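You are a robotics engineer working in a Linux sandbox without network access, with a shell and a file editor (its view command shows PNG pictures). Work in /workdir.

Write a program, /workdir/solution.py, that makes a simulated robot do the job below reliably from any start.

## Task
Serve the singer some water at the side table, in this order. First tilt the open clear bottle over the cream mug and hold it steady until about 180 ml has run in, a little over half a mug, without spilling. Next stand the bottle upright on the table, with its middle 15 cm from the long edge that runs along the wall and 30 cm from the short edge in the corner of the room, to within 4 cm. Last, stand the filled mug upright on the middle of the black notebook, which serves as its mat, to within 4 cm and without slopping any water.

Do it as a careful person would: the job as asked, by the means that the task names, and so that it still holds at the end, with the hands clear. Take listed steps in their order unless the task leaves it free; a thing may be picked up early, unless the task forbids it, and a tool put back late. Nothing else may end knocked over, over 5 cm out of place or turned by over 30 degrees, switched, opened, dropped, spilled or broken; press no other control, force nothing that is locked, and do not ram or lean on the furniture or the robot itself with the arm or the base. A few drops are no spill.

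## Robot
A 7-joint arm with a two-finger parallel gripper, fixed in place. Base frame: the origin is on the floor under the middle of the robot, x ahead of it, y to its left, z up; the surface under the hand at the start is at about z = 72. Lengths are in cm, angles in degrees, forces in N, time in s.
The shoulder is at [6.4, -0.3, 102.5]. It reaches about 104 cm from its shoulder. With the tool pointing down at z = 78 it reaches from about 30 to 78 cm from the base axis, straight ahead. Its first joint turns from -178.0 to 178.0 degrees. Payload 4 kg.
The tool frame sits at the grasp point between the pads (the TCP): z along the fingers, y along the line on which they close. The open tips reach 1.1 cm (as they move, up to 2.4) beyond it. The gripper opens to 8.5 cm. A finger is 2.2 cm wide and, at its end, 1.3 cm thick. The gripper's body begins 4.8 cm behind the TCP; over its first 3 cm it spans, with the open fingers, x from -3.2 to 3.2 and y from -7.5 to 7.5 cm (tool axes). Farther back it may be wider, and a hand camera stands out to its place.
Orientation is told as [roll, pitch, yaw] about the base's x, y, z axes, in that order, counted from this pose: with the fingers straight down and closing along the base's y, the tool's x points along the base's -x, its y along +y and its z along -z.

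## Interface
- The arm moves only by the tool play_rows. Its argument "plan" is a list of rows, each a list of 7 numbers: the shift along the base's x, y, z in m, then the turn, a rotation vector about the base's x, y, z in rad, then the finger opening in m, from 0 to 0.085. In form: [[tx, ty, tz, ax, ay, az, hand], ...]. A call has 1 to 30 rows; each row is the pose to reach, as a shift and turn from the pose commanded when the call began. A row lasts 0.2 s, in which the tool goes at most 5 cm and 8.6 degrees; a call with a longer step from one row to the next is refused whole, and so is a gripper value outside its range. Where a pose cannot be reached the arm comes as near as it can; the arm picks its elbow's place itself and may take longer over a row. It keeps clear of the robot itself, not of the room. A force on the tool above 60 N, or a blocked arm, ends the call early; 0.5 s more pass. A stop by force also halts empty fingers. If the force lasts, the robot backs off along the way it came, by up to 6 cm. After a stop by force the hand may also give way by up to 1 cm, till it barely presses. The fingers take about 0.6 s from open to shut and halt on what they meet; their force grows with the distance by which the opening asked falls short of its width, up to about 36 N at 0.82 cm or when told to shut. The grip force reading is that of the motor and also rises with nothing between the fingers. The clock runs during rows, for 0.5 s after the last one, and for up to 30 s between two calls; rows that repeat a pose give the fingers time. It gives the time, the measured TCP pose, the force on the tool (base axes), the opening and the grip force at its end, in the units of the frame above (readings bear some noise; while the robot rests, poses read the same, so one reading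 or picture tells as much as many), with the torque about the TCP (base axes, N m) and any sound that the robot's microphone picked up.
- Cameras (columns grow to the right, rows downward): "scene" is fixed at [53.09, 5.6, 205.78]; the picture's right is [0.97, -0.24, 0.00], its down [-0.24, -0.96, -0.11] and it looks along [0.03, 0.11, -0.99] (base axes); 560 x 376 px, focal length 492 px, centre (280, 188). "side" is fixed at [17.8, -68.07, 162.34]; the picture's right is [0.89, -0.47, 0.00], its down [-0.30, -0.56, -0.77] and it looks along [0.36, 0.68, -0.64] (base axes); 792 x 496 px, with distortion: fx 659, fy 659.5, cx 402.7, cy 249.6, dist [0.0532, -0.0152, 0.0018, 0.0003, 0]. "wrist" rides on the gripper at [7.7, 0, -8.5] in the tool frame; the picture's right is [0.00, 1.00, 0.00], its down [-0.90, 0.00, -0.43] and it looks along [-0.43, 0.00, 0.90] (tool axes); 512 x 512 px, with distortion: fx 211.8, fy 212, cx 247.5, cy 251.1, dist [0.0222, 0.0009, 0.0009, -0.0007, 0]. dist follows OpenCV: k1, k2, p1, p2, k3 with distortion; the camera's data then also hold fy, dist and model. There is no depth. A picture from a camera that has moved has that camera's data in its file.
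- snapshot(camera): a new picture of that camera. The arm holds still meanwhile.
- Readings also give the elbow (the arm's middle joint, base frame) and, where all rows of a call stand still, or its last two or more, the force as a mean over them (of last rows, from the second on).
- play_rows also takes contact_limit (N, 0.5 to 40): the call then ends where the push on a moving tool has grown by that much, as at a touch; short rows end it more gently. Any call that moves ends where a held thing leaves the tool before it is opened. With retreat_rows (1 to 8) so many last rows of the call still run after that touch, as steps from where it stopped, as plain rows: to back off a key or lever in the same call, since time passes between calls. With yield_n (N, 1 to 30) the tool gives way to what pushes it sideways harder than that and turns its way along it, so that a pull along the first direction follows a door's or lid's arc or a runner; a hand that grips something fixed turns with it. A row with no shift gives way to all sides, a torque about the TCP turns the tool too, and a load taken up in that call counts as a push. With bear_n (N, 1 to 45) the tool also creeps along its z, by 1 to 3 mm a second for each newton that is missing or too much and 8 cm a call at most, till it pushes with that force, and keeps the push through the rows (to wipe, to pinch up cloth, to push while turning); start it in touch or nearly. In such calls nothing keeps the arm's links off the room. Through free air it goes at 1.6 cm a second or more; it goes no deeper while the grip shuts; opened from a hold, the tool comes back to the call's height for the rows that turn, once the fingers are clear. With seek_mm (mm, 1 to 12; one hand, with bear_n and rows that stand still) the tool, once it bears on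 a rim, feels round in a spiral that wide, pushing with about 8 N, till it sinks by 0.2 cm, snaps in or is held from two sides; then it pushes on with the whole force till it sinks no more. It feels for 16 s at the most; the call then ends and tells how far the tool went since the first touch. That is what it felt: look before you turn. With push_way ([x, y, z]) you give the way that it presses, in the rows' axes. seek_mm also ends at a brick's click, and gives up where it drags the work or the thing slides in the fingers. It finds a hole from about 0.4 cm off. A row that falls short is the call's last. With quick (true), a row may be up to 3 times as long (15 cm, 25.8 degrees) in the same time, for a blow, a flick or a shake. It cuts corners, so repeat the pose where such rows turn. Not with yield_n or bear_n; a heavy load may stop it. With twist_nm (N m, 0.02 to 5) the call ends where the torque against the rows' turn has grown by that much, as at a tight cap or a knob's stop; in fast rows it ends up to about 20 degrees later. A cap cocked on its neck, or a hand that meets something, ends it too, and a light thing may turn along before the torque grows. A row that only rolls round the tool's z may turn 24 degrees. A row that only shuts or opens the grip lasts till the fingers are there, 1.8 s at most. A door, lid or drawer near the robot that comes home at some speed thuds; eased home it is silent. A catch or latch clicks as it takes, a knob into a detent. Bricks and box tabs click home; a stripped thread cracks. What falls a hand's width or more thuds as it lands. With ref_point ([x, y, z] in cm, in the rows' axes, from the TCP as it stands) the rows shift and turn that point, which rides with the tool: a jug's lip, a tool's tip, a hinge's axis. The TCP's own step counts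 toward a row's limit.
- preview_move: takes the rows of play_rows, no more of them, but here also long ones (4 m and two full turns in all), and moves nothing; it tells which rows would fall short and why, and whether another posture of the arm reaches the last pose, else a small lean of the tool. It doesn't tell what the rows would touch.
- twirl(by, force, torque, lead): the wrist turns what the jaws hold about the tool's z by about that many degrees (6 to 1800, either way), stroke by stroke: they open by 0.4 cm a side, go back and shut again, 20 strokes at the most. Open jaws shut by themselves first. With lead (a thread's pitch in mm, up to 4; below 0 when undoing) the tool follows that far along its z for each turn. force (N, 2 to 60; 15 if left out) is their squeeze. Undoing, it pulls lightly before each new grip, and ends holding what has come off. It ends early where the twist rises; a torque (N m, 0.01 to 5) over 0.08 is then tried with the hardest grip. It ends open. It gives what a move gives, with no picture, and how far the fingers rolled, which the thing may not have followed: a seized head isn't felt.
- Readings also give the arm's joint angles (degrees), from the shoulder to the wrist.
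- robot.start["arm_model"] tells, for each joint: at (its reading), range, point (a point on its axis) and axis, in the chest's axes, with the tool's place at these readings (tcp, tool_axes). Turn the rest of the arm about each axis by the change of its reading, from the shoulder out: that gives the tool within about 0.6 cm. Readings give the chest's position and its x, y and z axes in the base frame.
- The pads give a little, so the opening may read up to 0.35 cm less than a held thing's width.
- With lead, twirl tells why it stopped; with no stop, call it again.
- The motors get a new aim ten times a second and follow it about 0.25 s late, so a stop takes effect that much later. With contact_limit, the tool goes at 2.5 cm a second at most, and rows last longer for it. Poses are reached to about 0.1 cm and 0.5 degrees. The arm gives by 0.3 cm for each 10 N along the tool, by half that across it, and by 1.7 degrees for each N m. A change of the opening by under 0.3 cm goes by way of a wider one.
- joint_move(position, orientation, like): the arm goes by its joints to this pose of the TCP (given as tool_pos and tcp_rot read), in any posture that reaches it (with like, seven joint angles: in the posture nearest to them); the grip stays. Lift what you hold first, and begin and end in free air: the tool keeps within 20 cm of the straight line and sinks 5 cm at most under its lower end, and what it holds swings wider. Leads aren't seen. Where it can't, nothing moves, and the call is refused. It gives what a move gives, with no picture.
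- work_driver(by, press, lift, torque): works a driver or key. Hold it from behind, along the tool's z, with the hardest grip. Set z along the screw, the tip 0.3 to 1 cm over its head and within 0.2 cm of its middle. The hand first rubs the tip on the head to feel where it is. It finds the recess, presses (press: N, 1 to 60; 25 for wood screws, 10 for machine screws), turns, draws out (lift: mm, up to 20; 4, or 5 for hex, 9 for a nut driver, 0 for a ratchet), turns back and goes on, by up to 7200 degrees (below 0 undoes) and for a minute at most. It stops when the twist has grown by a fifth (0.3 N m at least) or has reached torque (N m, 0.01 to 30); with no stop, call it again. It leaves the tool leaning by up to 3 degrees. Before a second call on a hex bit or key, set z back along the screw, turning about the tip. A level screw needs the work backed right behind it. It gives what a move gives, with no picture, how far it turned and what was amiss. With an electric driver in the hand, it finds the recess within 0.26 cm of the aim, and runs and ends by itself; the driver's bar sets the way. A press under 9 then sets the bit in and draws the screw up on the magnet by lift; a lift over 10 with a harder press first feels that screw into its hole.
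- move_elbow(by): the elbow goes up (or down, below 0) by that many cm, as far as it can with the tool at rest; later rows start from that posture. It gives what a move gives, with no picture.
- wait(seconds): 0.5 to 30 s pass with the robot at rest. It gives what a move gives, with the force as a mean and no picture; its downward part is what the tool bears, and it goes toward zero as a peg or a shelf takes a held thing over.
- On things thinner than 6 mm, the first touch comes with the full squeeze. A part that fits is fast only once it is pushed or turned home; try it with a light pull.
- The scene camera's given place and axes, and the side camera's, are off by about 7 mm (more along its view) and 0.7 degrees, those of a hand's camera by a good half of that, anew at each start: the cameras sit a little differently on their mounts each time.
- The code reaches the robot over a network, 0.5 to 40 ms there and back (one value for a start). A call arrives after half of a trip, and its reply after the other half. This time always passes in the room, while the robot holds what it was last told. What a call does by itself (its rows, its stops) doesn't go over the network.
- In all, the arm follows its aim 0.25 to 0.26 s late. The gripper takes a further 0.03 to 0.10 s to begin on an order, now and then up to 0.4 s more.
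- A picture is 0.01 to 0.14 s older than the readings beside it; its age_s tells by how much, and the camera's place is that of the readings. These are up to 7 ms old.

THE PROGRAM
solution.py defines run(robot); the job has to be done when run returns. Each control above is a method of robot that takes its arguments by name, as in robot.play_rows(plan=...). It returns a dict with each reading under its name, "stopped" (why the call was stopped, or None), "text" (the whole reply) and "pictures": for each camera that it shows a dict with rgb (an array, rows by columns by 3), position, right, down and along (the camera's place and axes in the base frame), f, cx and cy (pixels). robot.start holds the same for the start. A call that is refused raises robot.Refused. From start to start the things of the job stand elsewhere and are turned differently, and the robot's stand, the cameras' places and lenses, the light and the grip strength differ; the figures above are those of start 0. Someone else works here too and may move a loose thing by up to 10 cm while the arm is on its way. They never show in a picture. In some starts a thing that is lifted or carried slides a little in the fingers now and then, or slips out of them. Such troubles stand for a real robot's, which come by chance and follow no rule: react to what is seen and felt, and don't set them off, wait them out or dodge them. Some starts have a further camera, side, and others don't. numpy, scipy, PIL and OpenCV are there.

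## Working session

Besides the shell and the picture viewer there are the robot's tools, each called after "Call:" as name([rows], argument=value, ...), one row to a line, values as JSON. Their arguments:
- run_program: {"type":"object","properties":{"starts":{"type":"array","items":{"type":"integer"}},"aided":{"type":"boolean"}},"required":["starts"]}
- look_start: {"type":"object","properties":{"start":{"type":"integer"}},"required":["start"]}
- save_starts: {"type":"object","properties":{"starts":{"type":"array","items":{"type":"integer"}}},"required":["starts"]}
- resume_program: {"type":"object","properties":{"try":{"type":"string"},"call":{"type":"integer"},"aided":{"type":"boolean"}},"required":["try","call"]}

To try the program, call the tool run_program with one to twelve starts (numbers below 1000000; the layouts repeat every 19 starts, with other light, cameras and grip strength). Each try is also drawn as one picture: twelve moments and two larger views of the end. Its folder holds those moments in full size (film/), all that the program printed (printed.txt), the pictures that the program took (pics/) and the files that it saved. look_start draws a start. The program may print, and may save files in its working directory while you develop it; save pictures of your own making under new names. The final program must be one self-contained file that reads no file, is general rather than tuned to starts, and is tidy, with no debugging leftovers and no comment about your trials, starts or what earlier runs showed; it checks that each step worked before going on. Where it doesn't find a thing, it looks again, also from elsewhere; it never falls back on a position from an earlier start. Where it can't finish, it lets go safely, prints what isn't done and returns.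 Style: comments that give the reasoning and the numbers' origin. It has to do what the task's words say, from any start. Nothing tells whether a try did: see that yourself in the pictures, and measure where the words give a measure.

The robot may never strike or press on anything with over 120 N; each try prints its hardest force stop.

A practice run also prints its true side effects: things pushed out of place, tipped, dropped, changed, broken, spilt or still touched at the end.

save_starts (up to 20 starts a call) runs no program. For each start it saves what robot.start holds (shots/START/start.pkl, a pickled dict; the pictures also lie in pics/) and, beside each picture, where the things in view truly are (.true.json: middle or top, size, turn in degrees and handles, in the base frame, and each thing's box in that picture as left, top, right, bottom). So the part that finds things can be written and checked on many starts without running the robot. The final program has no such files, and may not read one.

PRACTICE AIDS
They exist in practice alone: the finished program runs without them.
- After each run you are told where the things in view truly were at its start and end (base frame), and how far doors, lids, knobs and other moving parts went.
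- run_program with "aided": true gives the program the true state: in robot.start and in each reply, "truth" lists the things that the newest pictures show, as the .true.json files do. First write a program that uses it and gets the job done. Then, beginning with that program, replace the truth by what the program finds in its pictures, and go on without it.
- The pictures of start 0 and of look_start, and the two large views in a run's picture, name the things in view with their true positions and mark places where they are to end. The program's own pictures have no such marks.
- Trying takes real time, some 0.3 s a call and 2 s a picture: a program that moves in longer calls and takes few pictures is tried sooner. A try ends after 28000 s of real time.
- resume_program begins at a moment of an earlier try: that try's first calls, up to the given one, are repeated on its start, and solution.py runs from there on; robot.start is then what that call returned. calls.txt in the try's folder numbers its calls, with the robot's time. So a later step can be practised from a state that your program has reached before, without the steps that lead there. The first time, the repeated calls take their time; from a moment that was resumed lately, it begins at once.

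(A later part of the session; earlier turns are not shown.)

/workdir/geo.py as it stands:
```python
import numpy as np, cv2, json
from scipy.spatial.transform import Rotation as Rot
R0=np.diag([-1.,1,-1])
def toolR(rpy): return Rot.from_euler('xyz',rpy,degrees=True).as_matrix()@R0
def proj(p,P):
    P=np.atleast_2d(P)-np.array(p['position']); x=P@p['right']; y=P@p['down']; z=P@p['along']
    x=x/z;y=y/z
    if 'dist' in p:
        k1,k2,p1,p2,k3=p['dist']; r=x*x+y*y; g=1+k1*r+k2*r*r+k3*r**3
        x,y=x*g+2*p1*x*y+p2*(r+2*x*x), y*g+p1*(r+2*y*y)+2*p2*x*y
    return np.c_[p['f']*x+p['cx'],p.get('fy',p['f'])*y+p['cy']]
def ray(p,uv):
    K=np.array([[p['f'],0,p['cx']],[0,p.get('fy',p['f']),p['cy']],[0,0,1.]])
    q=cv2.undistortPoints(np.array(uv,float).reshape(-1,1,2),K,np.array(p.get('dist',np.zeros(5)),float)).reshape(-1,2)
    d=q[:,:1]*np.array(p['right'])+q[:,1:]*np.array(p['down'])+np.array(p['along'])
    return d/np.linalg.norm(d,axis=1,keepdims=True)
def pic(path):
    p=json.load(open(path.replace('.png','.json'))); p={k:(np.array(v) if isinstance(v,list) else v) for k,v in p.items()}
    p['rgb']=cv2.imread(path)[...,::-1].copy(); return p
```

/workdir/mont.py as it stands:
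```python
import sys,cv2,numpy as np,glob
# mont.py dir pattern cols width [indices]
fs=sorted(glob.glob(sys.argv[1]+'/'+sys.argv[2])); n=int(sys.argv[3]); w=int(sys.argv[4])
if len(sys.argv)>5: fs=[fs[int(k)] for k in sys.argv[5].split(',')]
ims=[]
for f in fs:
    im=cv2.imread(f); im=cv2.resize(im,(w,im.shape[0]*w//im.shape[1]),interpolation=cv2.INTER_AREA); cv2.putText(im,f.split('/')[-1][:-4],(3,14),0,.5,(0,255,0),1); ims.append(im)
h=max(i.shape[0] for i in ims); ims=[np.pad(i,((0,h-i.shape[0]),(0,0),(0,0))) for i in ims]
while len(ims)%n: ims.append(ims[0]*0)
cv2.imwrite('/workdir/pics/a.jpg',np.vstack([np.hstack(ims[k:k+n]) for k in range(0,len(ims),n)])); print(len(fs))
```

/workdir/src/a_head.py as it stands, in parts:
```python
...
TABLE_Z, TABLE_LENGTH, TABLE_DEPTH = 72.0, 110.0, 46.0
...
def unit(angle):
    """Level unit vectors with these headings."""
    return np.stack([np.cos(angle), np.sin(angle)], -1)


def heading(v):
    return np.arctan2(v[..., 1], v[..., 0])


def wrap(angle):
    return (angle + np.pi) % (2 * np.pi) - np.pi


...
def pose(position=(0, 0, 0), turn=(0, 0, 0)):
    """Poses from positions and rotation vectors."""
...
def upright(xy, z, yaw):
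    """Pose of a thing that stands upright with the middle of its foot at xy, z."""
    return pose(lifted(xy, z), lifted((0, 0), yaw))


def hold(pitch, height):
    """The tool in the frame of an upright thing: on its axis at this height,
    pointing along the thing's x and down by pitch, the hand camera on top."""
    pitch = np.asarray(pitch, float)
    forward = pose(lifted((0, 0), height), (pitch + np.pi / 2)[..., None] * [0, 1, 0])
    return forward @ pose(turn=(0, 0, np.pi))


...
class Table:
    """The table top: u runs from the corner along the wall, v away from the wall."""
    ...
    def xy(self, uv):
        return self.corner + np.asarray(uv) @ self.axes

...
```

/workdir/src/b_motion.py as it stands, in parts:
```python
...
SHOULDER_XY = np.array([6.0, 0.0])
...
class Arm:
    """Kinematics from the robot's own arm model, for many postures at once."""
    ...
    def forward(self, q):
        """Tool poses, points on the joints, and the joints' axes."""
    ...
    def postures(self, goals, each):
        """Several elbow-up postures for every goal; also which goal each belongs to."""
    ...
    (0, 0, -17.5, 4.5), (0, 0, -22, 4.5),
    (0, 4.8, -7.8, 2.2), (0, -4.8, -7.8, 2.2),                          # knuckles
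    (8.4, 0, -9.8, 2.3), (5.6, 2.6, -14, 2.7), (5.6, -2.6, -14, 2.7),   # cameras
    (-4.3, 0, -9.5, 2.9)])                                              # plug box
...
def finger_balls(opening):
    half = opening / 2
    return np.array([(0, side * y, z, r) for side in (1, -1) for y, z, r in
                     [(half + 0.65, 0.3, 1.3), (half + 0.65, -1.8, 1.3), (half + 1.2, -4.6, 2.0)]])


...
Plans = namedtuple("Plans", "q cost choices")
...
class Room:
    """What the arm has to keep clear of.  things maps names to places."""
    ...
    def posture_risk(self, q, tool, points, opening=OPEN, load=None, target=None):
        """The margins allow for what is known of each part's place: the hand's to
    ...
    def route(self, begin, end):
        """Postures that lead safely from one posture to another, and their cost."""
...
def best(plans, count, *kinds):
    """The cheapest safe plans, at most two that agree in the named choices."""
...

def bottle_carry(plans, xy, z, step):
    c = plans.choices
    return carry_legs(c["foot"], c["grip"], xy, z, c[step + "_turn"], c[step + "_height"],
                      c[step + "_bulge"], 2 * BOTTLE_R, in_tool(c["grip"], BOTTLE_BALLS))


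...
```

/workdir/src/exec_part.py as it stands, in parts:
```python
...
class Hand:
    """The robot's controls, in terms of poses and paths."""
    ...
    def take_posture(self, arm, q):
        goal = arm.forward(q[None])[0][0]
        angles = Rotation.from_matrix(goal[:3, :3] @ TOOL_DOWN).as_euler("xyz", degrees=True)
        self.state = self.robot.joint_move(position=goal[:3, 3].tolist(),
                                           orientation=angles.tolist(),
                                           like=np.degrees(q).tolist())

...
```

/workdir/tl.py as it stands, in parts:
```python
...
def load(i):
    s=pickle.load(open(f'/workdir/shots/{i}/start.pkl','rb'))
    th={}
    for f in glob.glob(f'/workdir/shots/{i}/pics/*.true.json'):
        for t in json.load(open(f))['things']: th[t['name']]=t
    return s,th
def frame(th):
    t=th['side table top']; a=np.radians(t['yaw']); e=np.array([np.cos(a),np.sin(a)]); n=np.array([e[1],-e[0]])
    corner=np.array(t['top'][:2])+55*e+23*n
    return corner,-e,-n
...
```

View /workdir/pics/a.jpg

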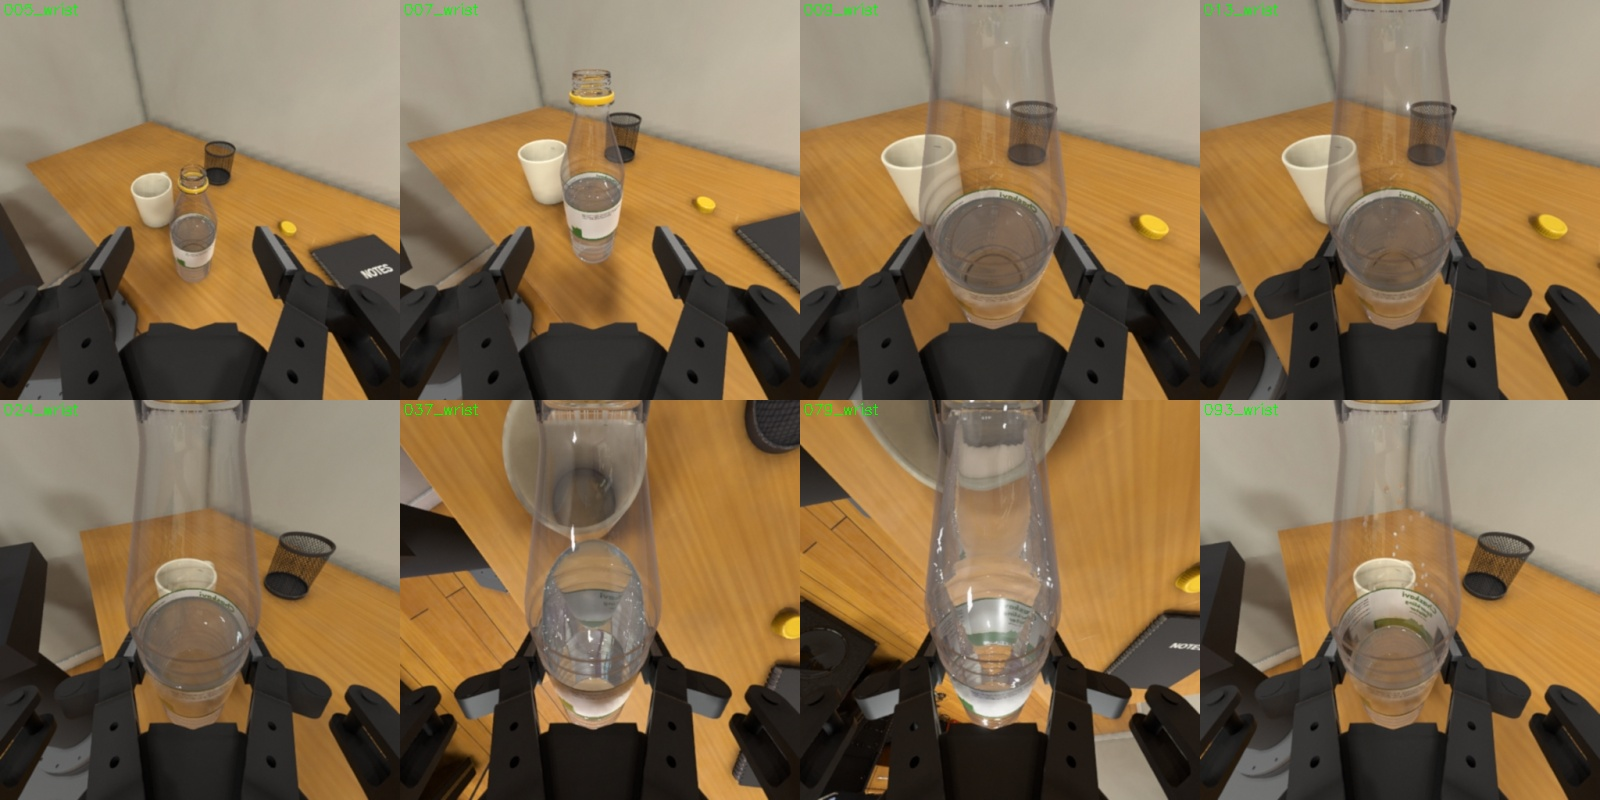

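```bash
cd /workdir; python3 -c "
import cv2,glob,numpy as np
fs=sorted(glob.glob('runs/004_start1/pics/*scene.png')); print(fs)
cv2.imwrite('pics/a.jpg',np.hstack([cv2.resize(cv2.imread(fs[k])[130:310,130:290],None,fx=2.5,fy=2.5,interpolation=cv2.INTER_CUBIC) for k in (1,3,6,7)]))"
```

```text
['runs/004_start1/pics/000_scene.png', 'runs/004_start1/pics/014_scene.png', 'runs/004_start1/pics/025_scene.png', 'runs/004_start1/pics/038_scene.png', 'runs/004_start1/pics/060_scene.png', 'runs/004_start1/pics/070_scene.png', 'runs/004_start1/pics/080_scene.png', 'runs/004_start1/pics/094_scene.png']
```

View /workdir/pics/a.jpg

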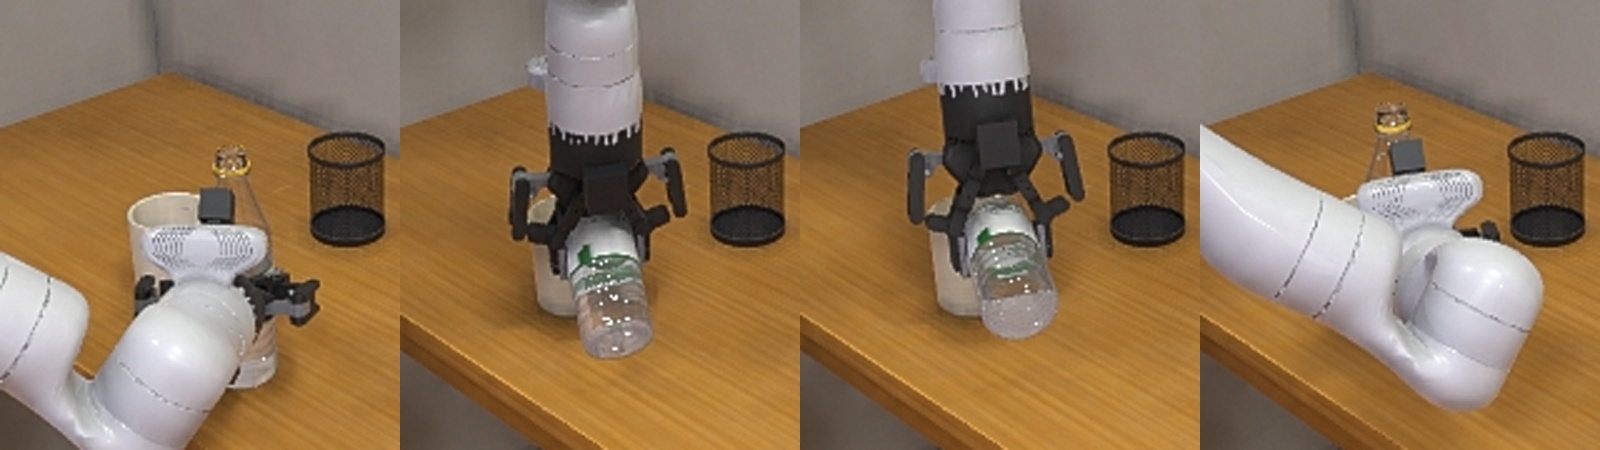

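```bash
cd /workdir; df -h . | tail -1
cat > src/spy.py <<'E'


# DEV ONLY
import pickle as _pk
_run=run
class _Spy:
    def __init__(s,r): s.r=r; s.start=r.start; s.Refused=r.Refused; s.log=[('start',{},{k:v for k,v in r.start.items() if k!='pictures'})]
    def __getattr__(s,n):
        def f(**kw):
            o=getattr(s.r,n)(**kw); s.log.append((n,kw,{k:v for k,v in o.items() if k!='pictures'})); return o
        return f
def run(robot):
    np.set_printoptions(precision=2,suppress=True,linewidth=200)
    s=_Spy(robot)
    try: _run(s)
    finally: _pk.dump(s.log,open('log.pkl','wb'))
E
cat > runlog.py <<'E'
import pickle,glob,numpy as np
from geo import pic
def runlog(d):
    log=pickle.load(open(d+'/log.pkl','rb')); fs=sorted(glob.glob(d+'/pics/*.png'))
    start=dict(log[0][2]); start['pictures']={f.split('_')[-1][:-4]:pic(f) for f in fs if '/000_' in f}
    fs=[f for f in fs if '/000_' not in f]; out=[]; state=start
    for n,kw,r in log[1:]:
        if 'tool_pos' in r: state=r
        if n=='snapshot':
            f=fs.pop(0); assert kw['camera'] in f
            out.append(dict(cam=kw['camera'],file=f,state=state,truth=r.get('truth'),reply=r))
    return start,out,log
E
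python3 - <<'E'
s=open('/workdir/src/b_motion.py').read()
s=s.replace('''    (0, 4.8, -7.8, 2.2), (0, -4.8, -7.8, 2.2),                          # knuckles
''','''    (0, 5.8, -8.3, 2.0), (0, -5.8, -8.3, 2.0),                          # outer links, which
    (0, 6.0, -5.3, 1.8), (0, -6.0, -5.3, 1.8),                          # stay wide in a grip
''').replace("(half + 1.2, -4.6, 2.0)]])","(half + 1.0, -4.2, 1.9)]])")
s=s.replace('''def bottle_carry(''','''def plan_view(room, xy, distance, q_now, facing=None):
    """A posture from which the hand camera sees this point from above, in the part of its
    picture that the fingers leave free; if it can, while it faces this way."""
    pitch, yaw = np.array(list(product(np.radians([50, 65, 80]),
                                       np.radians(np.arange(-90, 91, 15))))).T
    yaw += heading(xy - SHOULDER_XY)
    # That part lies straight along the tool's z from the camera, which is at x = 7.7, z = -8.5.
    goals = upright(xy, TABLE_Z, yaw) @ hold(pitch, 0) @ pose((-7.7, 0, 8.5 - distance))
    q, which = room.arm.postures(goals, 6)
    cost = room.posture_risk(q, *room.arm.forward(q)[:2]) + np.linalg.norm(q - q_now, axis=1)
    cost += 4 * np.cos(pitch[which]) + 0.08 * (145 - room.arm.forward(q)[1][:, 3, 2])
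    if facing is not None:
        cost += 4 * wrap(yaw[which] - facing) ** 2
    return best(Plans(q, cost, {}), 1).q[0]


def bottle_carry(''')
open('/workdir/src/b_motion.py','w').write(s)
E
cat > src/x2.py <<'E'
def run(robot):
    hand=Hand(robot); arm=Arm(robot.start); th={t['name']:t for t in robot.start['truth']}
    t=th['side table top']; a=np.radians(t['yaw']); table=Table(np.array(t['top'][:2])+55*unit(a)+23*unit(a-np.pi/2),a+np.pi)
    room=Room(arm,table,{})
    for u in (27,80):
        q=plan_view(room,table.xy((u,22)),50,hand.q,heading(-table.axes[1]))
        way,cost=room.route(hand.q,q)
        for q in way: hand.take_posture(arm,q)
        r=robot.snapshot(camera='wrist'); print(len(way),round(cost),hand.state['clock'],hand.state['tool_pos'],hand.state['joint angles'])
    print(r['text'][:100])
E
cat > build.sh <<'E'
#!/bin/bash
cd /workdir; cat src/a_head.py src/b_motion.py src/exec_part.py src/c_vision.py ${1:-src/d_job.py} $2 > solution.py
E
./build.sh src/x2.py src/spy.py
```

```text
/dev/vda        252G  1.4G   80G   2% /
```

Call:
run_program(starts=[19,20,21,22,23,24,25,26,27,28], aided=true)

```text
start 19: the program ran to its end; ended at 11 s after 4 calls; force stops 0; side effects: none; picture: runs/005_start19/film.png
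truly, at the start (base frame, cm): water bottle middle [54.8, 6.7, 82.6], turned -78.0 degrees; mug middle [35.0, 17.3, 76.7], turned -132.0 degrees; side table top top [59.0, 20.2, 72.0], turned 135.0 degrees; notebook middle [86.5, -9.3, 72.6], turned 66.0 degrees; pen pot middle [71.2, 29.2, 76.9], turned 135.0 degrees
truly, at the end (base frame, cm): water bottle middle [54.8, 6.7, 82.6], turned -78.0 degrees; mug middle [35.0, 17.3, 76.7], turned -132.0 degrees; side table top top [59.0, 20.2, 72.0], turned 135.0 degrees; notebook middle [86.5, -9.3, 72.6], turned 66.0 degrees; lid middle [82.9, 9.1, 72.6], turned 135.0 degrees
1 3 8.1 [30.45, 29.38, 111.51] [28.4, 2.7, -22.8, 92.2, 1.4, 75.1, -0.9]
1 1 11.1 [64.97, -4.77, 111.53] [-11.6, 35.0, -8.2, 46.1, -1.6, 91.2, 37.6]
taken

start 20: the program ran to its end; ended at 13 s after 4 calls; force stops 0; side effects: none; picture: runs/005_start20/film.png
truly, at the start (base frame, cm): water bottle middle [35.9, -34.3, 82.6], turned 96.0 degrees; mug middle [41.4, -19.4, 76.7], turned 26.0 degrees; side table top top [51.0, -27.5, 72.0], turned 90.0 degrees; notebook middle [52.1, -62.8, 72.6], turned -35.0 degrees
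truly, at the end (base frame, cm): water bottle middle [35.9, -34.3, 82.6], turned 96.0 degrees; mug middle [41.4, -19.4, 76.7], turned 26.0 degrees; side table top top [51.0, -27.5, 72.0], turned 90.0 degrees; notebook middle [52.1, -62.8, 72.6], turned -35.0 degrees; lid middle [55.1, -45.0, 72.6], turned 90.0 degrees
1 4 7.3 [37.76, -3.44, 111.55] [54.2, -13.1, 51.2, 101.4, 8.3, 77.2, 11.5]
1 2 13.0 [37.99, -47.77, 111.53] [-56.0, 31.5, 8.4, 51.9, -11.4, 89.6, 43.6]
taken

start 21: the program ran to its end; ended at 11 s after 4 calls; force stops 0; side effects: none; picture: runs/005_start21/film.png
truly, at the start (base frame, cm): water bottle middle [48.2, 36.6, 82.6], turned -50.0 degrees; mug middle [28.4, 53.6, 76.7], turned 121.0 degrees; side table top top [59.0, 20.2, 72.0], turned 135.0 degrees; notebook middle [69.7, -5.9, 72.6], turned -79.0 degrees; pen pot middle [56.3, 44.1, 76.9], turned 135.0 degrees; lid middle [68.0, 24.0, 72.6], turned 135.0 degrees
truly, at the end (base frame, cm): water bottle middle [48.2, 36.6, 82.6], turned -50.0 degrees; mug middle [28.4, 53.6, 76.7], turned 121.0 degrees; side table top top [59.0, 20.2, 72.0], turned 135.0 degrees; notebook middle [69.7, -5.9, 72.6], turned -79.0 degrees
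1 3 8.1 [30.42, 29.37, 111.53] [29.6, 3.0, -21.9, 91.8, 1.6, 75.7, -1.3]
1 1 11.1 [64.93, -4.81, 111.5] [-11.2, 34.8, -7.5, 46.4, -1.8, 90.9, 37.7]
taken

start 22: the program ran to its end; ended at 11 s after 4 calls; force stops 0; side effects: none; picture: runs/005_start22/film.png
truly, at the start (base frame, cm): water bottle middle [35.3, 25.0, 82.6], turned 58.0 degrees; mug middle [24.9, 47.7, 76.7], turned -43.0 degrees; side table top top [62.6, 23.7, 72.0], turned 135.0 degrees; notebook middle [83.2, 6.5, 72.6], turned 119.0 degrees
truly, at the end (base frame, cm): water bottle middle [35.3, 25.0, 82.6], turned 58.0 degrees; mug middle [24.9, 47.7, 76.7], turned -43.0 degrees; side table top top [62.6, 23.7, 72.0], turned 135.0 degrees; notebook middle [83.2, 6.5, 72.6], turned 119.0 degrees; lid middle [77.4, 21.6, 72.6], turned 135.0 degrees
1 2 7.2 [33.97, 32.98, 111.52] [61.2, 8.8, 14.0, 85.2, -2.4, 76.4, 2.5]
1 1 10.6 [67.08, 1.64, 111.49] [2.9, 36.8, 8.6, 42.6, -9.2, 91.8, 22.7]
taken

start 23: the program ran to its end; ended at 11 s after 4 calls; force stops 0; side effects: none; picture: runs/005_start23/film.png
truly, at the start (base frame, cm): water bottle middle [53.7, 1.5, 82.6], turned -89.0 degrees; mug middle [43.0, 54.8, 76.7], turned 44.0 degrees; side table top top [37.8, 41.4, 72.0], turned 135.0 degrees; notebook middle [80.8, 13.3, 72.6], turned -54.0 degrees
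truly, at the end (base frame, cm): water bottle middle [53.7, 1.5, 82.6], turned -89.0 degrees; mug middle [43.0, 54.8, 76.7], turned 44.0 degrees; side table top top [37.8, 41.4, 72.0], turned 135.0 degrees; notebook middle [80.8, 13.3, 72.6], turned -54.0 degrees
1 6 7.1 [12.1, 48.66, 111.54] [67.4, 19.5, -26.6, 73.0, 13.7, 80.8, -29.7]
1 2 10.8 [45.01, 14.66, 111.53] [20.6, 7.2, 3.5, 86.8, -4.5, 76.9, 24.5]
taken

start 24: the program ran to its end; ended at 10 s after 4 calls; force stops 0; side effects: none; picture: runs/005_start24/film.png
truly, at the start (base frame, cm): water bottle middle [46.9, -21.4, 82.6], turned 109.0 degrees; mug middle [44.3, 9.4, 76.7], turned -130.0 degrees; side table top top [51.0, -27.5, 72.0], turned 90.0 degrees; notebook middle [48.8, -57.4, 72.6], turned 83.0 degrees
truly, at the end (base frame, cm): water bottle middle [46.9, -21.4, 82.6], turned 109.0 degrees; mug middle [44.3, 9.4, 76.7], turned -130.0 degrees; side table top top [51.0, -27.5, 72.0], turned 90.0 degrees; notebook middle [48.8, -57.4, 72.6], turned 83.0 degrees
1 2 6.1 [37.64, 4.13, 111.53] [0.7, -5.9, -9.3, 100.1, 3.3, 76.5, -25.1]
1 2 10.1 [37.97, -47.8, 111.54] [-63.3, 32.2, -7.6, 51.1, -2.1, 89.2, 38.3]
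taken

start 25: the program ran to its end; ended at 13 s after 5 calls; force stops 0; side effects: none; picture: runs/005_start25/film.png
truly, at the start (base frame, cm): water bottle middle [46.6, 44.1, 82.6], turned -50.0 degrees; mug middle [25.9, 50.4, 76.7], turned -60.0 degrees; side table top top [62.6, 23.7, 72.0], turned 135.0 degrees; notebook middle [63.5, 10.6, 72.6], turned 50.0 degrees
truly, at the end (base frame, cm): water bottle middle [46.6, 44.1, 82.6], turned -50.0 degrees; mug middle [25.9, 50.4, 76.7], turned -60.0 degrees; side table top top [62.6, 23.7, 72.0], turned 135.0 degrees; notebook middle [63.5, 10.6, 72.6], turned 50.0 degrees; lid middle [76.4, 22.6, 72.6], turned 135.0 degrees
2 18 9.6 [33.9, 32.98, 111.53] [56.0, 8.7, 7.5, 85.0, -1.1, 76.4, 1.4]
1 1 12.9 [67.11, 1.56, 111.52] [3.1, 36.7, 9.7, 42.8, -10.1, 91.7, 23.5]
taken

start 26: the program ran to its end; ended at 13 s after 4 calls; force stops 0; side effects: none; picture: runs/005_start26/film.png
truly, at the start (base frame, cm): water bottle middle [42.6, 17.0, 82.6], turned 14.0 degrees; mug middle [22.1, 40.5, 76.7], turned -23.0 degrees; side table top top [66.1, 20.2, 72.0], turned 135.0 degrees; notebook middle [71.2, -1.1, 72.6], turned 173.0 degrees
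truly, at the end (base frame, cm): water bottle middle [42.6, 17.0, 82.6], turned 14.0 degrees; mug middle [22.1, 40.5, 76.7], turned -23.0 degrees; side table top top [66.1, 20.2, 72.0], turned 135.0 degrees; notebook middle [71.2, -1.1, 72.6], turned 173.0 degrees
1 5 7.9 [34.2, 33.35, 111.53] [49.2, 10.2, -3.7, 83.2, 4.6, 77.6, -23.6]
1 2 12.7 [63.78, -9.89, 106.37] [-23.8, 26.8, -6.3, 73.8, -18.1, 64.4, 56.5]
taken

start 27: the program ran to its end; ended at 12 s after 5 calls; force stops 0; side effects: none; picture: runs/005_start27/film.png
truly, at the start (base frame, cm): water bottle middle [42.1, 17.5, 82.6], turned 50.0 degrees; mug middle [21.6, 34.7, 76.7], turned 47.0 degrees; side table top top [62.6, 16.6, 72.0], turned 135.0 degrees; notebook middle [74.3, -8.3, 72.6], turned -91.0 degrees
truly, at the end (base frame, cm): water bottle middle [42.1, 17.5, 82.6], turned 50.0 degrees; mug middle [21.6, 34.7, 76.7], turned 47.0 degrees; side table top top [62.6, 16.6, 72.0], turned 135.0 degrees; notebook middle [74.3, -8.3, 72.6], turned -91.0 degrees
2 9 9.1 [36.06, 24.35, 111.54] [43.9, 3.1, 8.8, 91.5, -4.7, 76.5, 25.3]
1 1 12.3 [59.73, -12.62, 106.37] [-10.1, 22.8, 21.8, 81.1, -32.4, 67.6, 69.3]
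taken

start 28: the program ran to its end; ended at 11 s after 4 calls; force stops 0; side effects: none; picture: runs/005_start28/film.png
truly, at the start (base frame, cm): water bottle middle [56.5, 14.2, 82.6], turned -5.0 degrees; mug middle [39.5, 49.2, 76.7], turned -125.0 degrees; side table top top [62.6, 16.6, 72.0], turned 135.0 degrees; notebook middle [67.6, -8.1, 72.6], turned 18.0 degrees
truly, at the end (base frame, cm): water bottle middle [56.5, 14.2, 82.6], turned -5.0 degrees; mug middle [39.5, 49.2, 76.7], turned -125.0 degrees; side table top top [62.6, 16.6, 72.0], turned 135.0 degrees; notebook middle [67.6, -8.1, 72.6], turned 18.0 degrees
1 3 6.4 [36.08, 24.36, 111.53] [82.3, 3.0, 50.1, 92.5, -6.9, 76.7, 28.3]
1 2 11.2 [59.69, -12.54, 106.39] [-8.6, 22.7, 23.7, 81.4, -32.9, 67.6, 69.7]
taken
```

```bash
cd /workdir; python3 - <<'E'
s=open('src/spy.py').read()
s=s.replace("    s=_Spy(robot)\n","    s=_Spy(robot)\n    import sys; sys.stdout=open('out.txt','w',buffering=1)\n")
open('src/spy.py','w').write(s)
E
./build.sh src/x2.py src/spy.py
```

```text
(no output)
```

Call:
run_program(starts=[29,30,31,32,33,34,35,36,37], aided=true)

```text
start 29: the program ran to its end; ended at 12 s after 4 calls; force stops 0; side effects: none; picture: runs/006_start29/film.png
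truly, at the start (base frame, cm): water bottle middle [54.1, -3.1, 82.6], turned 6.0 degrees; mug middle [40.0, 30.4, 76.7], turned 5.0 degrees; side table top top [51.0, -22.5, 72.0], turned 90.0 degrees; notebook middle [41.5, -37.2, 72.6], turned 138.0 degrees; pen pot middle [66.0, -5.3, 76.9], turned 90.0 degrees
truly, at the end (base frame, cm): water bottle middle [54.1, -3.1, 82.6], turned 6.0 degrees; mug middle [40.0, 30.4, 76.7], turned 5.0 degrees; side table top top [51.0, -22.5, 72.0], turned 90.0 degrees; notebook middle [41.5, -37.2, 72.6], turned 138.0 degrees

start 30: the program ran to its end; ended at 14 s after 5 calls; force stops 0; side effects: none; picture: runs/006_start30/film.png
truly, at the start (base frame, cm): water bottle middle [57.4, -35.7, 82.6], turned 91.0 degrees; mug middle [64.8, -17.0, 76.7], turned -10.0 degrees; side table top top [51.0, -32.5, 72.0], turned 90.0 degrees; notebook middle [36.2, -50.0, 72.6], turned 152.0 degrees
truly, at the end (base frame, cm): water bottle middle [57.4, -35.7, 82.6], turned 91.0 degrees; mug middle [64.8, -17.0, 76.7], turned -10.0 degrees; side table top top [51.0, -32.5, 72.0], turned 90.0 degrees; notebook middle [36.2, -50.0, 72.6], turned 152.0 degrees; lid middle [60.0, -58.7, 72.6], turned 90.0 degrees

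start 31: the program ran to its end; ended at 13 s after 4 calls; force stops 0; side effects: none; picture: runs/006_start31/film.png
truly, at the start (base frame, cm): water bottle middle [37.3, -20.1, 82.6], turned -74.0 degrees; mug middle [36.1, 4.5, 76.7], turned -66.0 degrees; side table top top [51.0, -22.5, 72.0], turned 90.0 degrees; notebook middle [53.1, -63.8, 72.6], turned -154.0 degrees; pen pot middle [66.0, -21.0, 76.9], turned 90.0 degrees
truly, at the end (base frame, cm): water bottle middle [37.3, -20.1, 82.6], turned -74.0 degrees; mug middle [36.1, 4.5, 76.7], turned -66.0 degrees; side table top top [51.0, -22.5, 72.0], turned 90.0 degrees; notebook middle [53.1, -63.8, 72.6], turned -154.0 degrees; lid middle [60.0, -43.5, 72.6], turned 90.0 degrees

start 32: the program ran to its end; ended at 10 s after 4 calls; force stops 0; side effects: none; picture: runs/006_start32/film.png
truly, at the start (base frame, cm): water bottle middle [48.7, 17.9, 82.6], turned 118.0 degrees; mug middle [25.9, 54.2, 76.7], turned 171.0 degrees; side table top top [59.0, 20.2, 72.0], turned 135.0 degrees; notebook middle [67.2, -6.0, 72.6], turned -33.0 degrees
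truly, at the end (base frame, cm): water bottle middle [48.7, 17.9, 82.6], turned 118.0 degrees; mug middle [25.9, 54.2, 76.7], turned 171.0 degrees; side table top top [59.0, 20.2, 72.0], turned 135.0 degrees; notebook middle [67.2, -6.0, 72.6], turned -33.0 degrees

start 33: the program ran to its end; ended at 10 s after 4 calls; force stops 0; side effects: none; picture: runs/006_start33/film.png
truly, at the start (base frame, cm): water bottle middle [58.7, 1.8, 82.6], turned -75.0 degrees; mug middle [28.2, 38.2, 76.7], turned 127.0 degrees; side table top top [59.0, 20.2, 72.0], turned 135.0 degrees; notebook middle [70.9, -11.2, 72.6], turned 44.0 degrees
truly, at the end (base frame, cm): water bottle middle [58.7, 1.8, 82.6], turned -75.0 degrees; mug middle [28.2, 38.2, 76.7], turned 127.0 degrees; side table top top [59.0, 20.2, 72.0], turned 135.0 degrees; notebook middle [70.9, -11.2, 72.6], turned 44.0 degrees; lid middle [72.9, 9.3, 72.6], turned 135.0 degrees

start 34: the program ran to its end; ended at 10 s after 4 calls; force stops 0; side effects: none; picture: runs/006_start34/film.png
truly, at the start (base frame, cm): water bottle middle [74.3, 14.6, 82.6], turned -177.0 degrees; mug middle [52.3, 17.3, 76.7], turned -65.0 degrees; side table top top [62.6, 23.7, 72.0], turned 135.0 degrees; notebook middle [80.3, -12.6, 72.6], turned -46.0 degrees
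truly, at the end (base frame, cm): water bottle middle [74.3, 14.6, 82.6], turned -177.0 degrees; mug middle [52.3, 17.3, 76.7], turned -65.0 degrees; side table top top [62.6, 23.7, 72.0], turned 135.0 degrees; notebook middle [80.3, -12.6, 72.6], turned -46.0 degrees

start 35: the program ran to its end; ended at 11 s after 4 calls; force stops 0; side effects: none; picture: runs/006_start35/film.png
truly, at the start (base frame, cm): water bottle middle [64.8, 4.9, 82.6], turned 16.0 degrees; mug middle [40.9, 19.4, 76.7], turned 153.0 degrees; side table top top [55.5, 23.7, 72.0], turned 135.0 degrees; notebook middle [88.7, -11.8, 72.6], turned -114.0 degrees
truly, at the end (base frame, cm): water bottle middle [64.8, 4.9, 82.6], turned 16.0 degrees; mug middle [40.9, 19.4, 76.7], turned 153.0 degrees; side table top top [55.5, 23.7, 72.0], turned 135.0 degrees; notebook middle [88.7, -11.8, 72.6], turned -114.0 degrees

start 36: the program ran to its end; ended at 9 s after 4 calls; force stops 0; side effects: none; picture: runs/006_start36/film.png
truly, at the start (base frame, cm): water bottle middle [36.3, 51.0, 82.6], turned 147.0 degrees; mug middle [36.4, 34.7, 76.7], turned -177.0 degrees; side table top top [27.5, 51.0, 72.0], turned 180.0 degrees; notebook middle [70.3, 36.6, 72.6], turned -96.0 degrees; pen pot middle [38.3, 66.0, 76.9], turned 180.0 degrees
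truly, at the end (base frame, cm): water bottle middle [36.3, 51.0, 82.6], turned 147.0 degrees; mug middle [36.4, 34.7, 76.7], turned -177.0 degrees; side table top top [27.5, 51.0, 72.0], turned 180.0 degrees; notebook middle [70.3, 36.6, 72.6], turned -96.0 degrees

start 37: the program ran to its end; ended at 11 s after 4 calls; force stops 0; side effects: none; picture: runs/006_start37/film.png
truly, at the start (base frame, cm): water bottle middle [58.8, 24.0, 82.6], turned -38.0 degrees; mug middle [33.2, 25.8, 76.7], turned -142.0 degrees; side table top top [59.0, 27.2, 72.0], turned 135.0 degrees; notebook middle [84.5, -10.1, 72.6], turned 79.0 degrees
truly, at the end (base frame, cm): water bottle middle [58.8, 24.0, 82.6], turned -38.0 degrees; mug middle [33.2, 25.8, 76.7], turned -142.0 degrees; side table top top [59.0, 27.2, 72.0], turned 135.0 degrees; notebook middle [84.5, -10.1, 72.6], turned 79.0 degrees
```

```bash
cd /workdir; ls runs/006_start29 runs/006_start29/pics; python3 mont.py 'runs/00[56]_start*/pics' '00[1-9]_wrist.png' 5 380 0,1,8,9,10,11,20,21,22,23,24,25,32,33,35
```

```text
runs/006_start29:
calls.txt
film
film.png
log.pkl
out.txt
pics
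printed.txt
solution.py

runs/006_start29/pics:
000_scene.json
000_scene.png
000_side.json
000_side.png
000_wrist.json
000_wrist.png
003_wrist.json
003_wrist.png
005_wrist.json
005_wrist.png
15
```

View /workdir/pics/a.jpg

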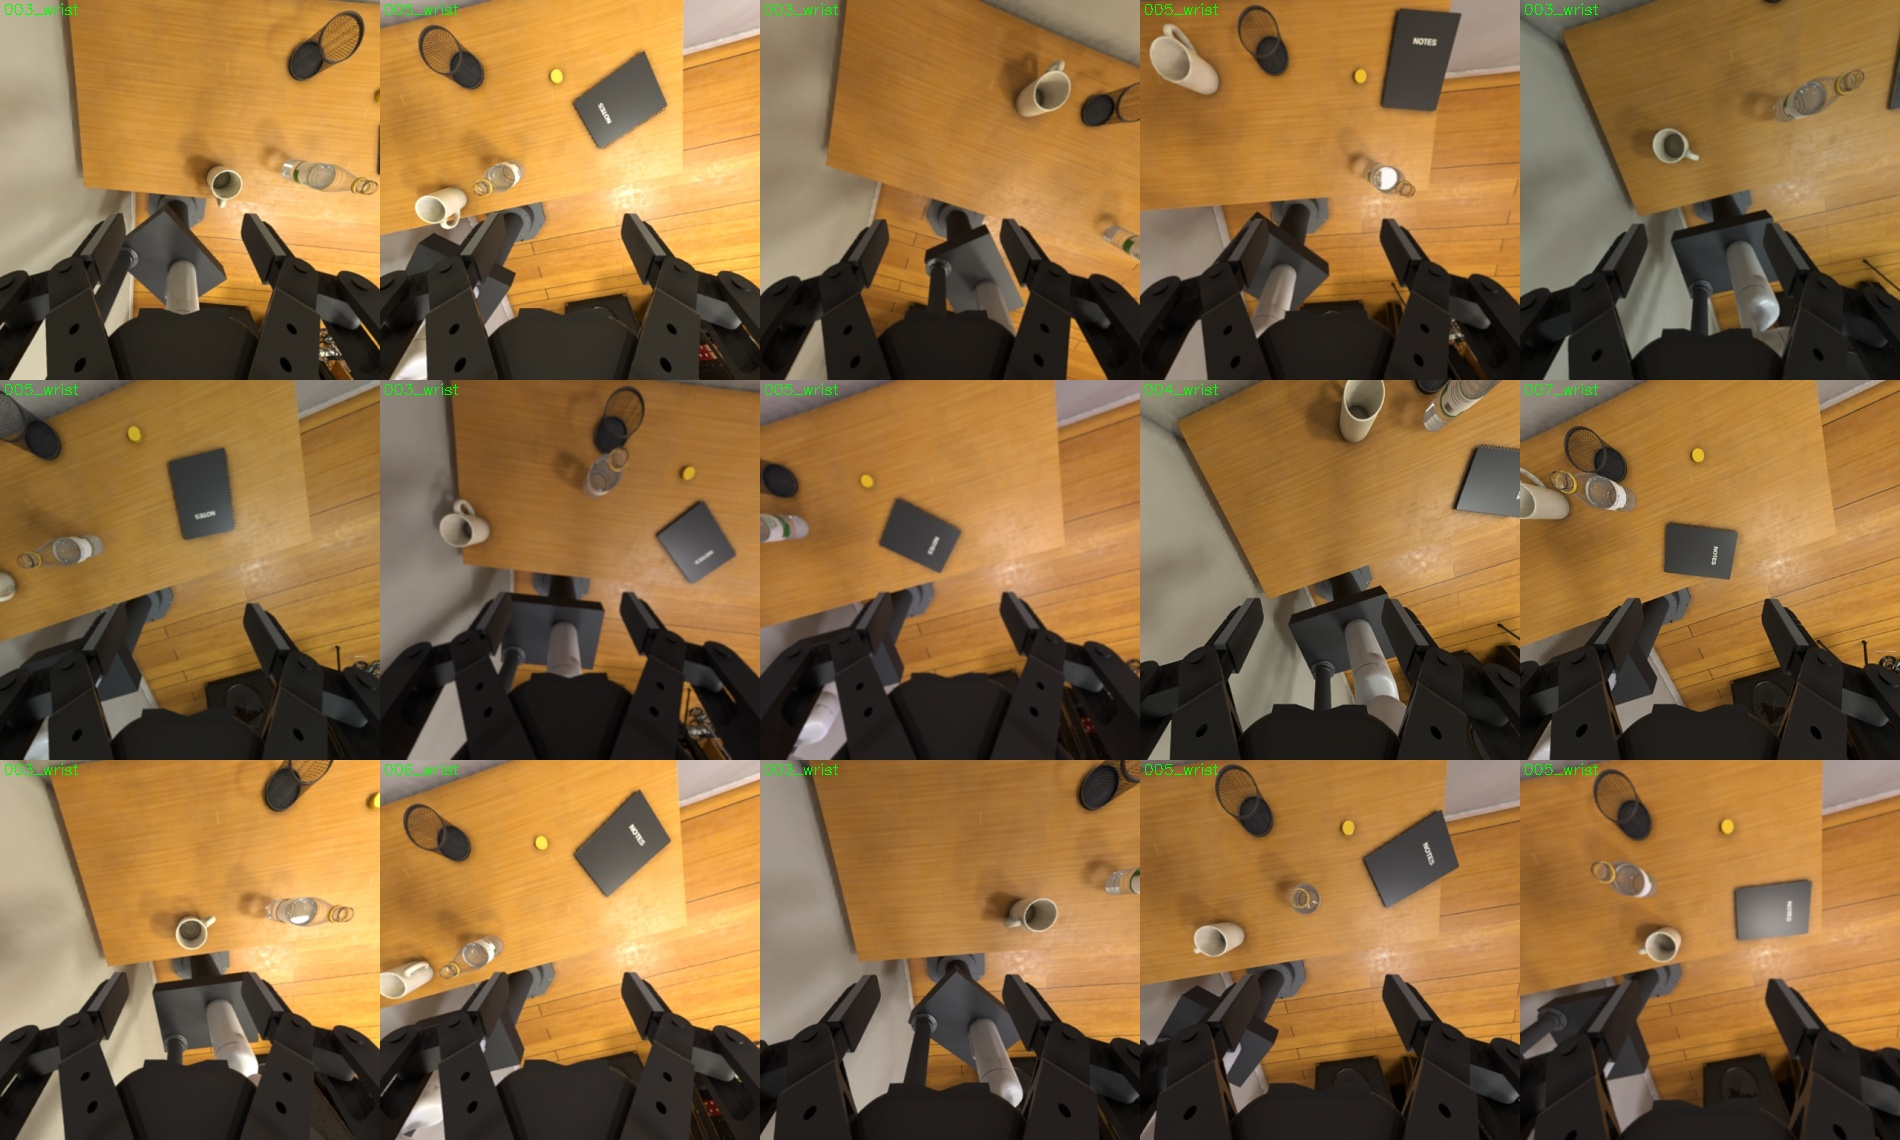

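```bash
cd /workdir; cat > t.py <<'E'
from runlog import *; from geo import *; from tl import frame,load
np.set_printoptions(precision=2,suppress=True,linewidth=200)
from collections import defaultdict
S=defaultdict(list)
for d in sorted(glob.glob('runs/00[56]*')):
    start,snaps,log=runlog(d); th={t['name']:t for t in start['truth']}; c,U,V=frame(th)
    for cam,p in [(k,v) for k,v in start['pictures'].items() if k!='wrist']+[('wrist',pic(s['file'])) for s in snaps]:
        im=np.log(cv2.GaussianBlur(p['rgb'].astype('f4'),(0,0),.7)+8)
        def samp(P):
            uv=proj(p,P); h,w=im.shape[:2]; ok=(uv>0).all(1)&(uv[:,0]<w-1)&(uv[:,1]<(h-1 if cam!='wrist' else 270))
            uv=uv[ok].round().astype(int); v=im[uv[:,1],uv[:,0]]
            return np.c_[v[:,0]-v[:,2],v[:,0]-v[:,1],v[:,1]]
        rng=np.random.default_rng(0); uv=rng.uniform(0,1,(2000,2))*[110,46]
        W=samp(np.c_[c+uv[:,:1]*U+uv[:,1:]*V,np.full(2000,72)]); w=np.median(W,0); S['wood',cam].append(w)
        W=W[W[:,0]>w[0]-.5]; S['woodlo',cam].append(np.percentile(W,3,axis=0)-w); S['woodhi',cam].append(np.percentile(W,97,axis=0)-w)
        def add(n,P):
            v=samp(P)
            if len(v)>len(P)/2: S[n,cam].append(np.median(v,0)-w)
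        def cyl(xy,r,z0,z1):
            a=np.arctan2(*(p['position'][:2]-xy[:2])[::-1])+rng.uniform(-.8,.8,100); return np.c_[xy[0]+r*np.cos(a),xy[1]+r*np.sin(a),72+rng.uniform(z0,z1,100)]
        add('mug',cyl(th['mug']['centre'],3.8,2,8)); add('label',cyl(th['water bottle']['centre'],3.1,8.5,10.5)); add('water',cyl(th['water bottle']['centre'],3.1,1,5))
        add('book',np.array(th['notebook']['centre'])+rng.uniform(-5,5,(100,3))*[1,1,0])
        add('wall',np.c_[c+uv[:200,:1]*U-5*V,rng.uniform(70,76,200)])
for k in sorted(S): print(k,len(S[k]),*np.percentile(S[k],[3,50,97],axis=0).T)
E
python3 t.py
```

```text
('book', 'scene') 19 [-0.98 -0.95 -0.89] [-0.32 -0.3  -0.28] [-0.71 -0.64 -0.26]
('book', 'side') 19 [-1.   -0.97 -0.91] [-0.34 -0.32 -0.29] [-0.75 -0.51  0.01]
('book', 'wrist') 29 [-0.99 -0.96 -0.91] [-0.32 -0.3  -0.28] [-0.68 -0.45  0.03]
('label', 'scene') 19 [-1.01 -0.88 -0.23] [-0.3  -0.28 -0.06] [-0.16  0.38  0.56]
('label', 'side') 19 [-0.98 -0.55 -0.21] [-0.31 -0.16 -0.03] [-0.25  0.04  0.48]
('label', 'wrist') 33 [-0.95 -0.71 -0.55] [-0.29 -0.2  -0.14] [-0.18  0.11  0.48]
('mug', 'scene') 19 [-0.94 -0.77 -0.48] [-0.33 -0.24 -0.14] [-0.33  0.22  0.44]
('mug', 'side') 19 [-0.83 -0.64 -0.05] [-0.25 -0.2  -0.01] [-0.54 -0.05  0.39]
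('mug', 'wrist') 25 [-0.79 -0.58 -0.04] [-0.23 -0.19  0.02] [-0.45  0.01  0.39]
('wall', 'scene') 19 [-0.95 -0.82 -0.1 ] [-0.27 -0.24 -0.01] [-0.39 -0.07  0.14]
('wall', 'side') 19 [-0.93 -0.73 -0.06] [-0.27 -0.21 -0.01] [-0.58 -0.2  -0.  ]
('wall', 'wrist') 3 [-0.84 -0.82 -0.48] [-0.24 -0.23 -0.09] [-0.13 -0.08 -0.08]
('water', 'scene') 19 [-0.76 -0.57 -0.03] [-0.19 -0.13  0.  ] [-0.15  0.1   0.16]
('water', 'side') 19 [-0.87 -0.44 -0.02] [-0.24 -0.1   0.  ] [-0.22 -0.02  0.13]
('water', 'wrist') 35 [-0.86 -0.59 -0.22] [-0.24 -0.13 -0.05] [-0.12  0.    0.15]
('wood', 'scene') 19 [0.9  0.98 1.13] [0.28 0.33 0.38] [4.62 4.73 4.92]
('wood', 'side') 19 [0.88 1.03 1.14] [0.27 0.34 0.38] [4.64 4.73 4.92]
('wood', 'wrist') 38 [0.85 1.02 1.11] [0.25 0.32 0.39] [4.75 4.9  5.12]
('woodhi', 'scene') 19 [0.1  0.14 0.18] [0.02 0.03 0.05] [0.16 0.2  0.3 ]
('woodhi', 'side') 19 [0.1  0.14 0.17] [0.03 0.03 0.05] [0.16 0.27 0.33]
('woodhi', 'wrist') 38 [0.12 0.15 0.17] [0.03 0.05 0.05] [0.18 0.28 0.32]
('woodlo', 'scene') 19 [-0.4  -0.3  -0.23] [-0.09 -0.06 -0.04] [-0.48 -0.33 -0.24]
('woodlo', 'side') 19 [-0.34 -0.31 -0.15] [-0.09 -0.07 -0.04] [-0.43 -0.31 -0.22]
('woodlo', 'wrist') 38 [-0.42 -0.38 -0.28] [-0.14 -0.08 -0.05] [-0.41 -0.31 -0.2 ]
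```

```bash
cd /workdir; cat > t.py <<'E'
from runlog import *; from geo import *
import cv2
out=[]
for f in ['runs/005_start23/pics/005_wrist.png','runs/006_start29/pics/003_wrist.png','runs/006_start35/pics/006_wrist.png']:
    p=pic(f); im=np.log(cv2.GaussianBlur(p['rgb'].astype('f4'),(0,0),.7)+8)[:290]
    c1=im[...,0]-im[...,2]; c2=im[...,0]-im[...,1]
    g=lambda x:np.repeat(np.clip(x*255,0,255).astype('u1')[...,None],3,2)
    out.append(np.hstack([p['rgb'][:290,:,::-1],g((1.15-c1)/1.2),g(.5+(0.31*c1-c2)*2.5)]))
cv2.imwrite('pics/a.jpg',np.vstack(out))
E
python3 t.py
```

```text
Traceback (most recent call last):
  File "/workdir/t.py", line 5, in <module>
    p=pic(f); im=np.log(cv2.GaussianBlur(p['rgb'].astype('f4'),(0,0),.7)+8)[:290]
  File "/workdir/geo.py", line 18, in pic
    p=json.load(open(path.replace('.png','.json'))); p={k:(np.array(v) if isinstance(v,list) else v) for k,v in p.items()}
                ~~~~^^^^^^^^^^^^^^^^^^^^^^^^^^^^^^
FileNotFoundError: [Errno 2] No such file or directory: 'runs/006_start35/pics/006_wrist.json'
```

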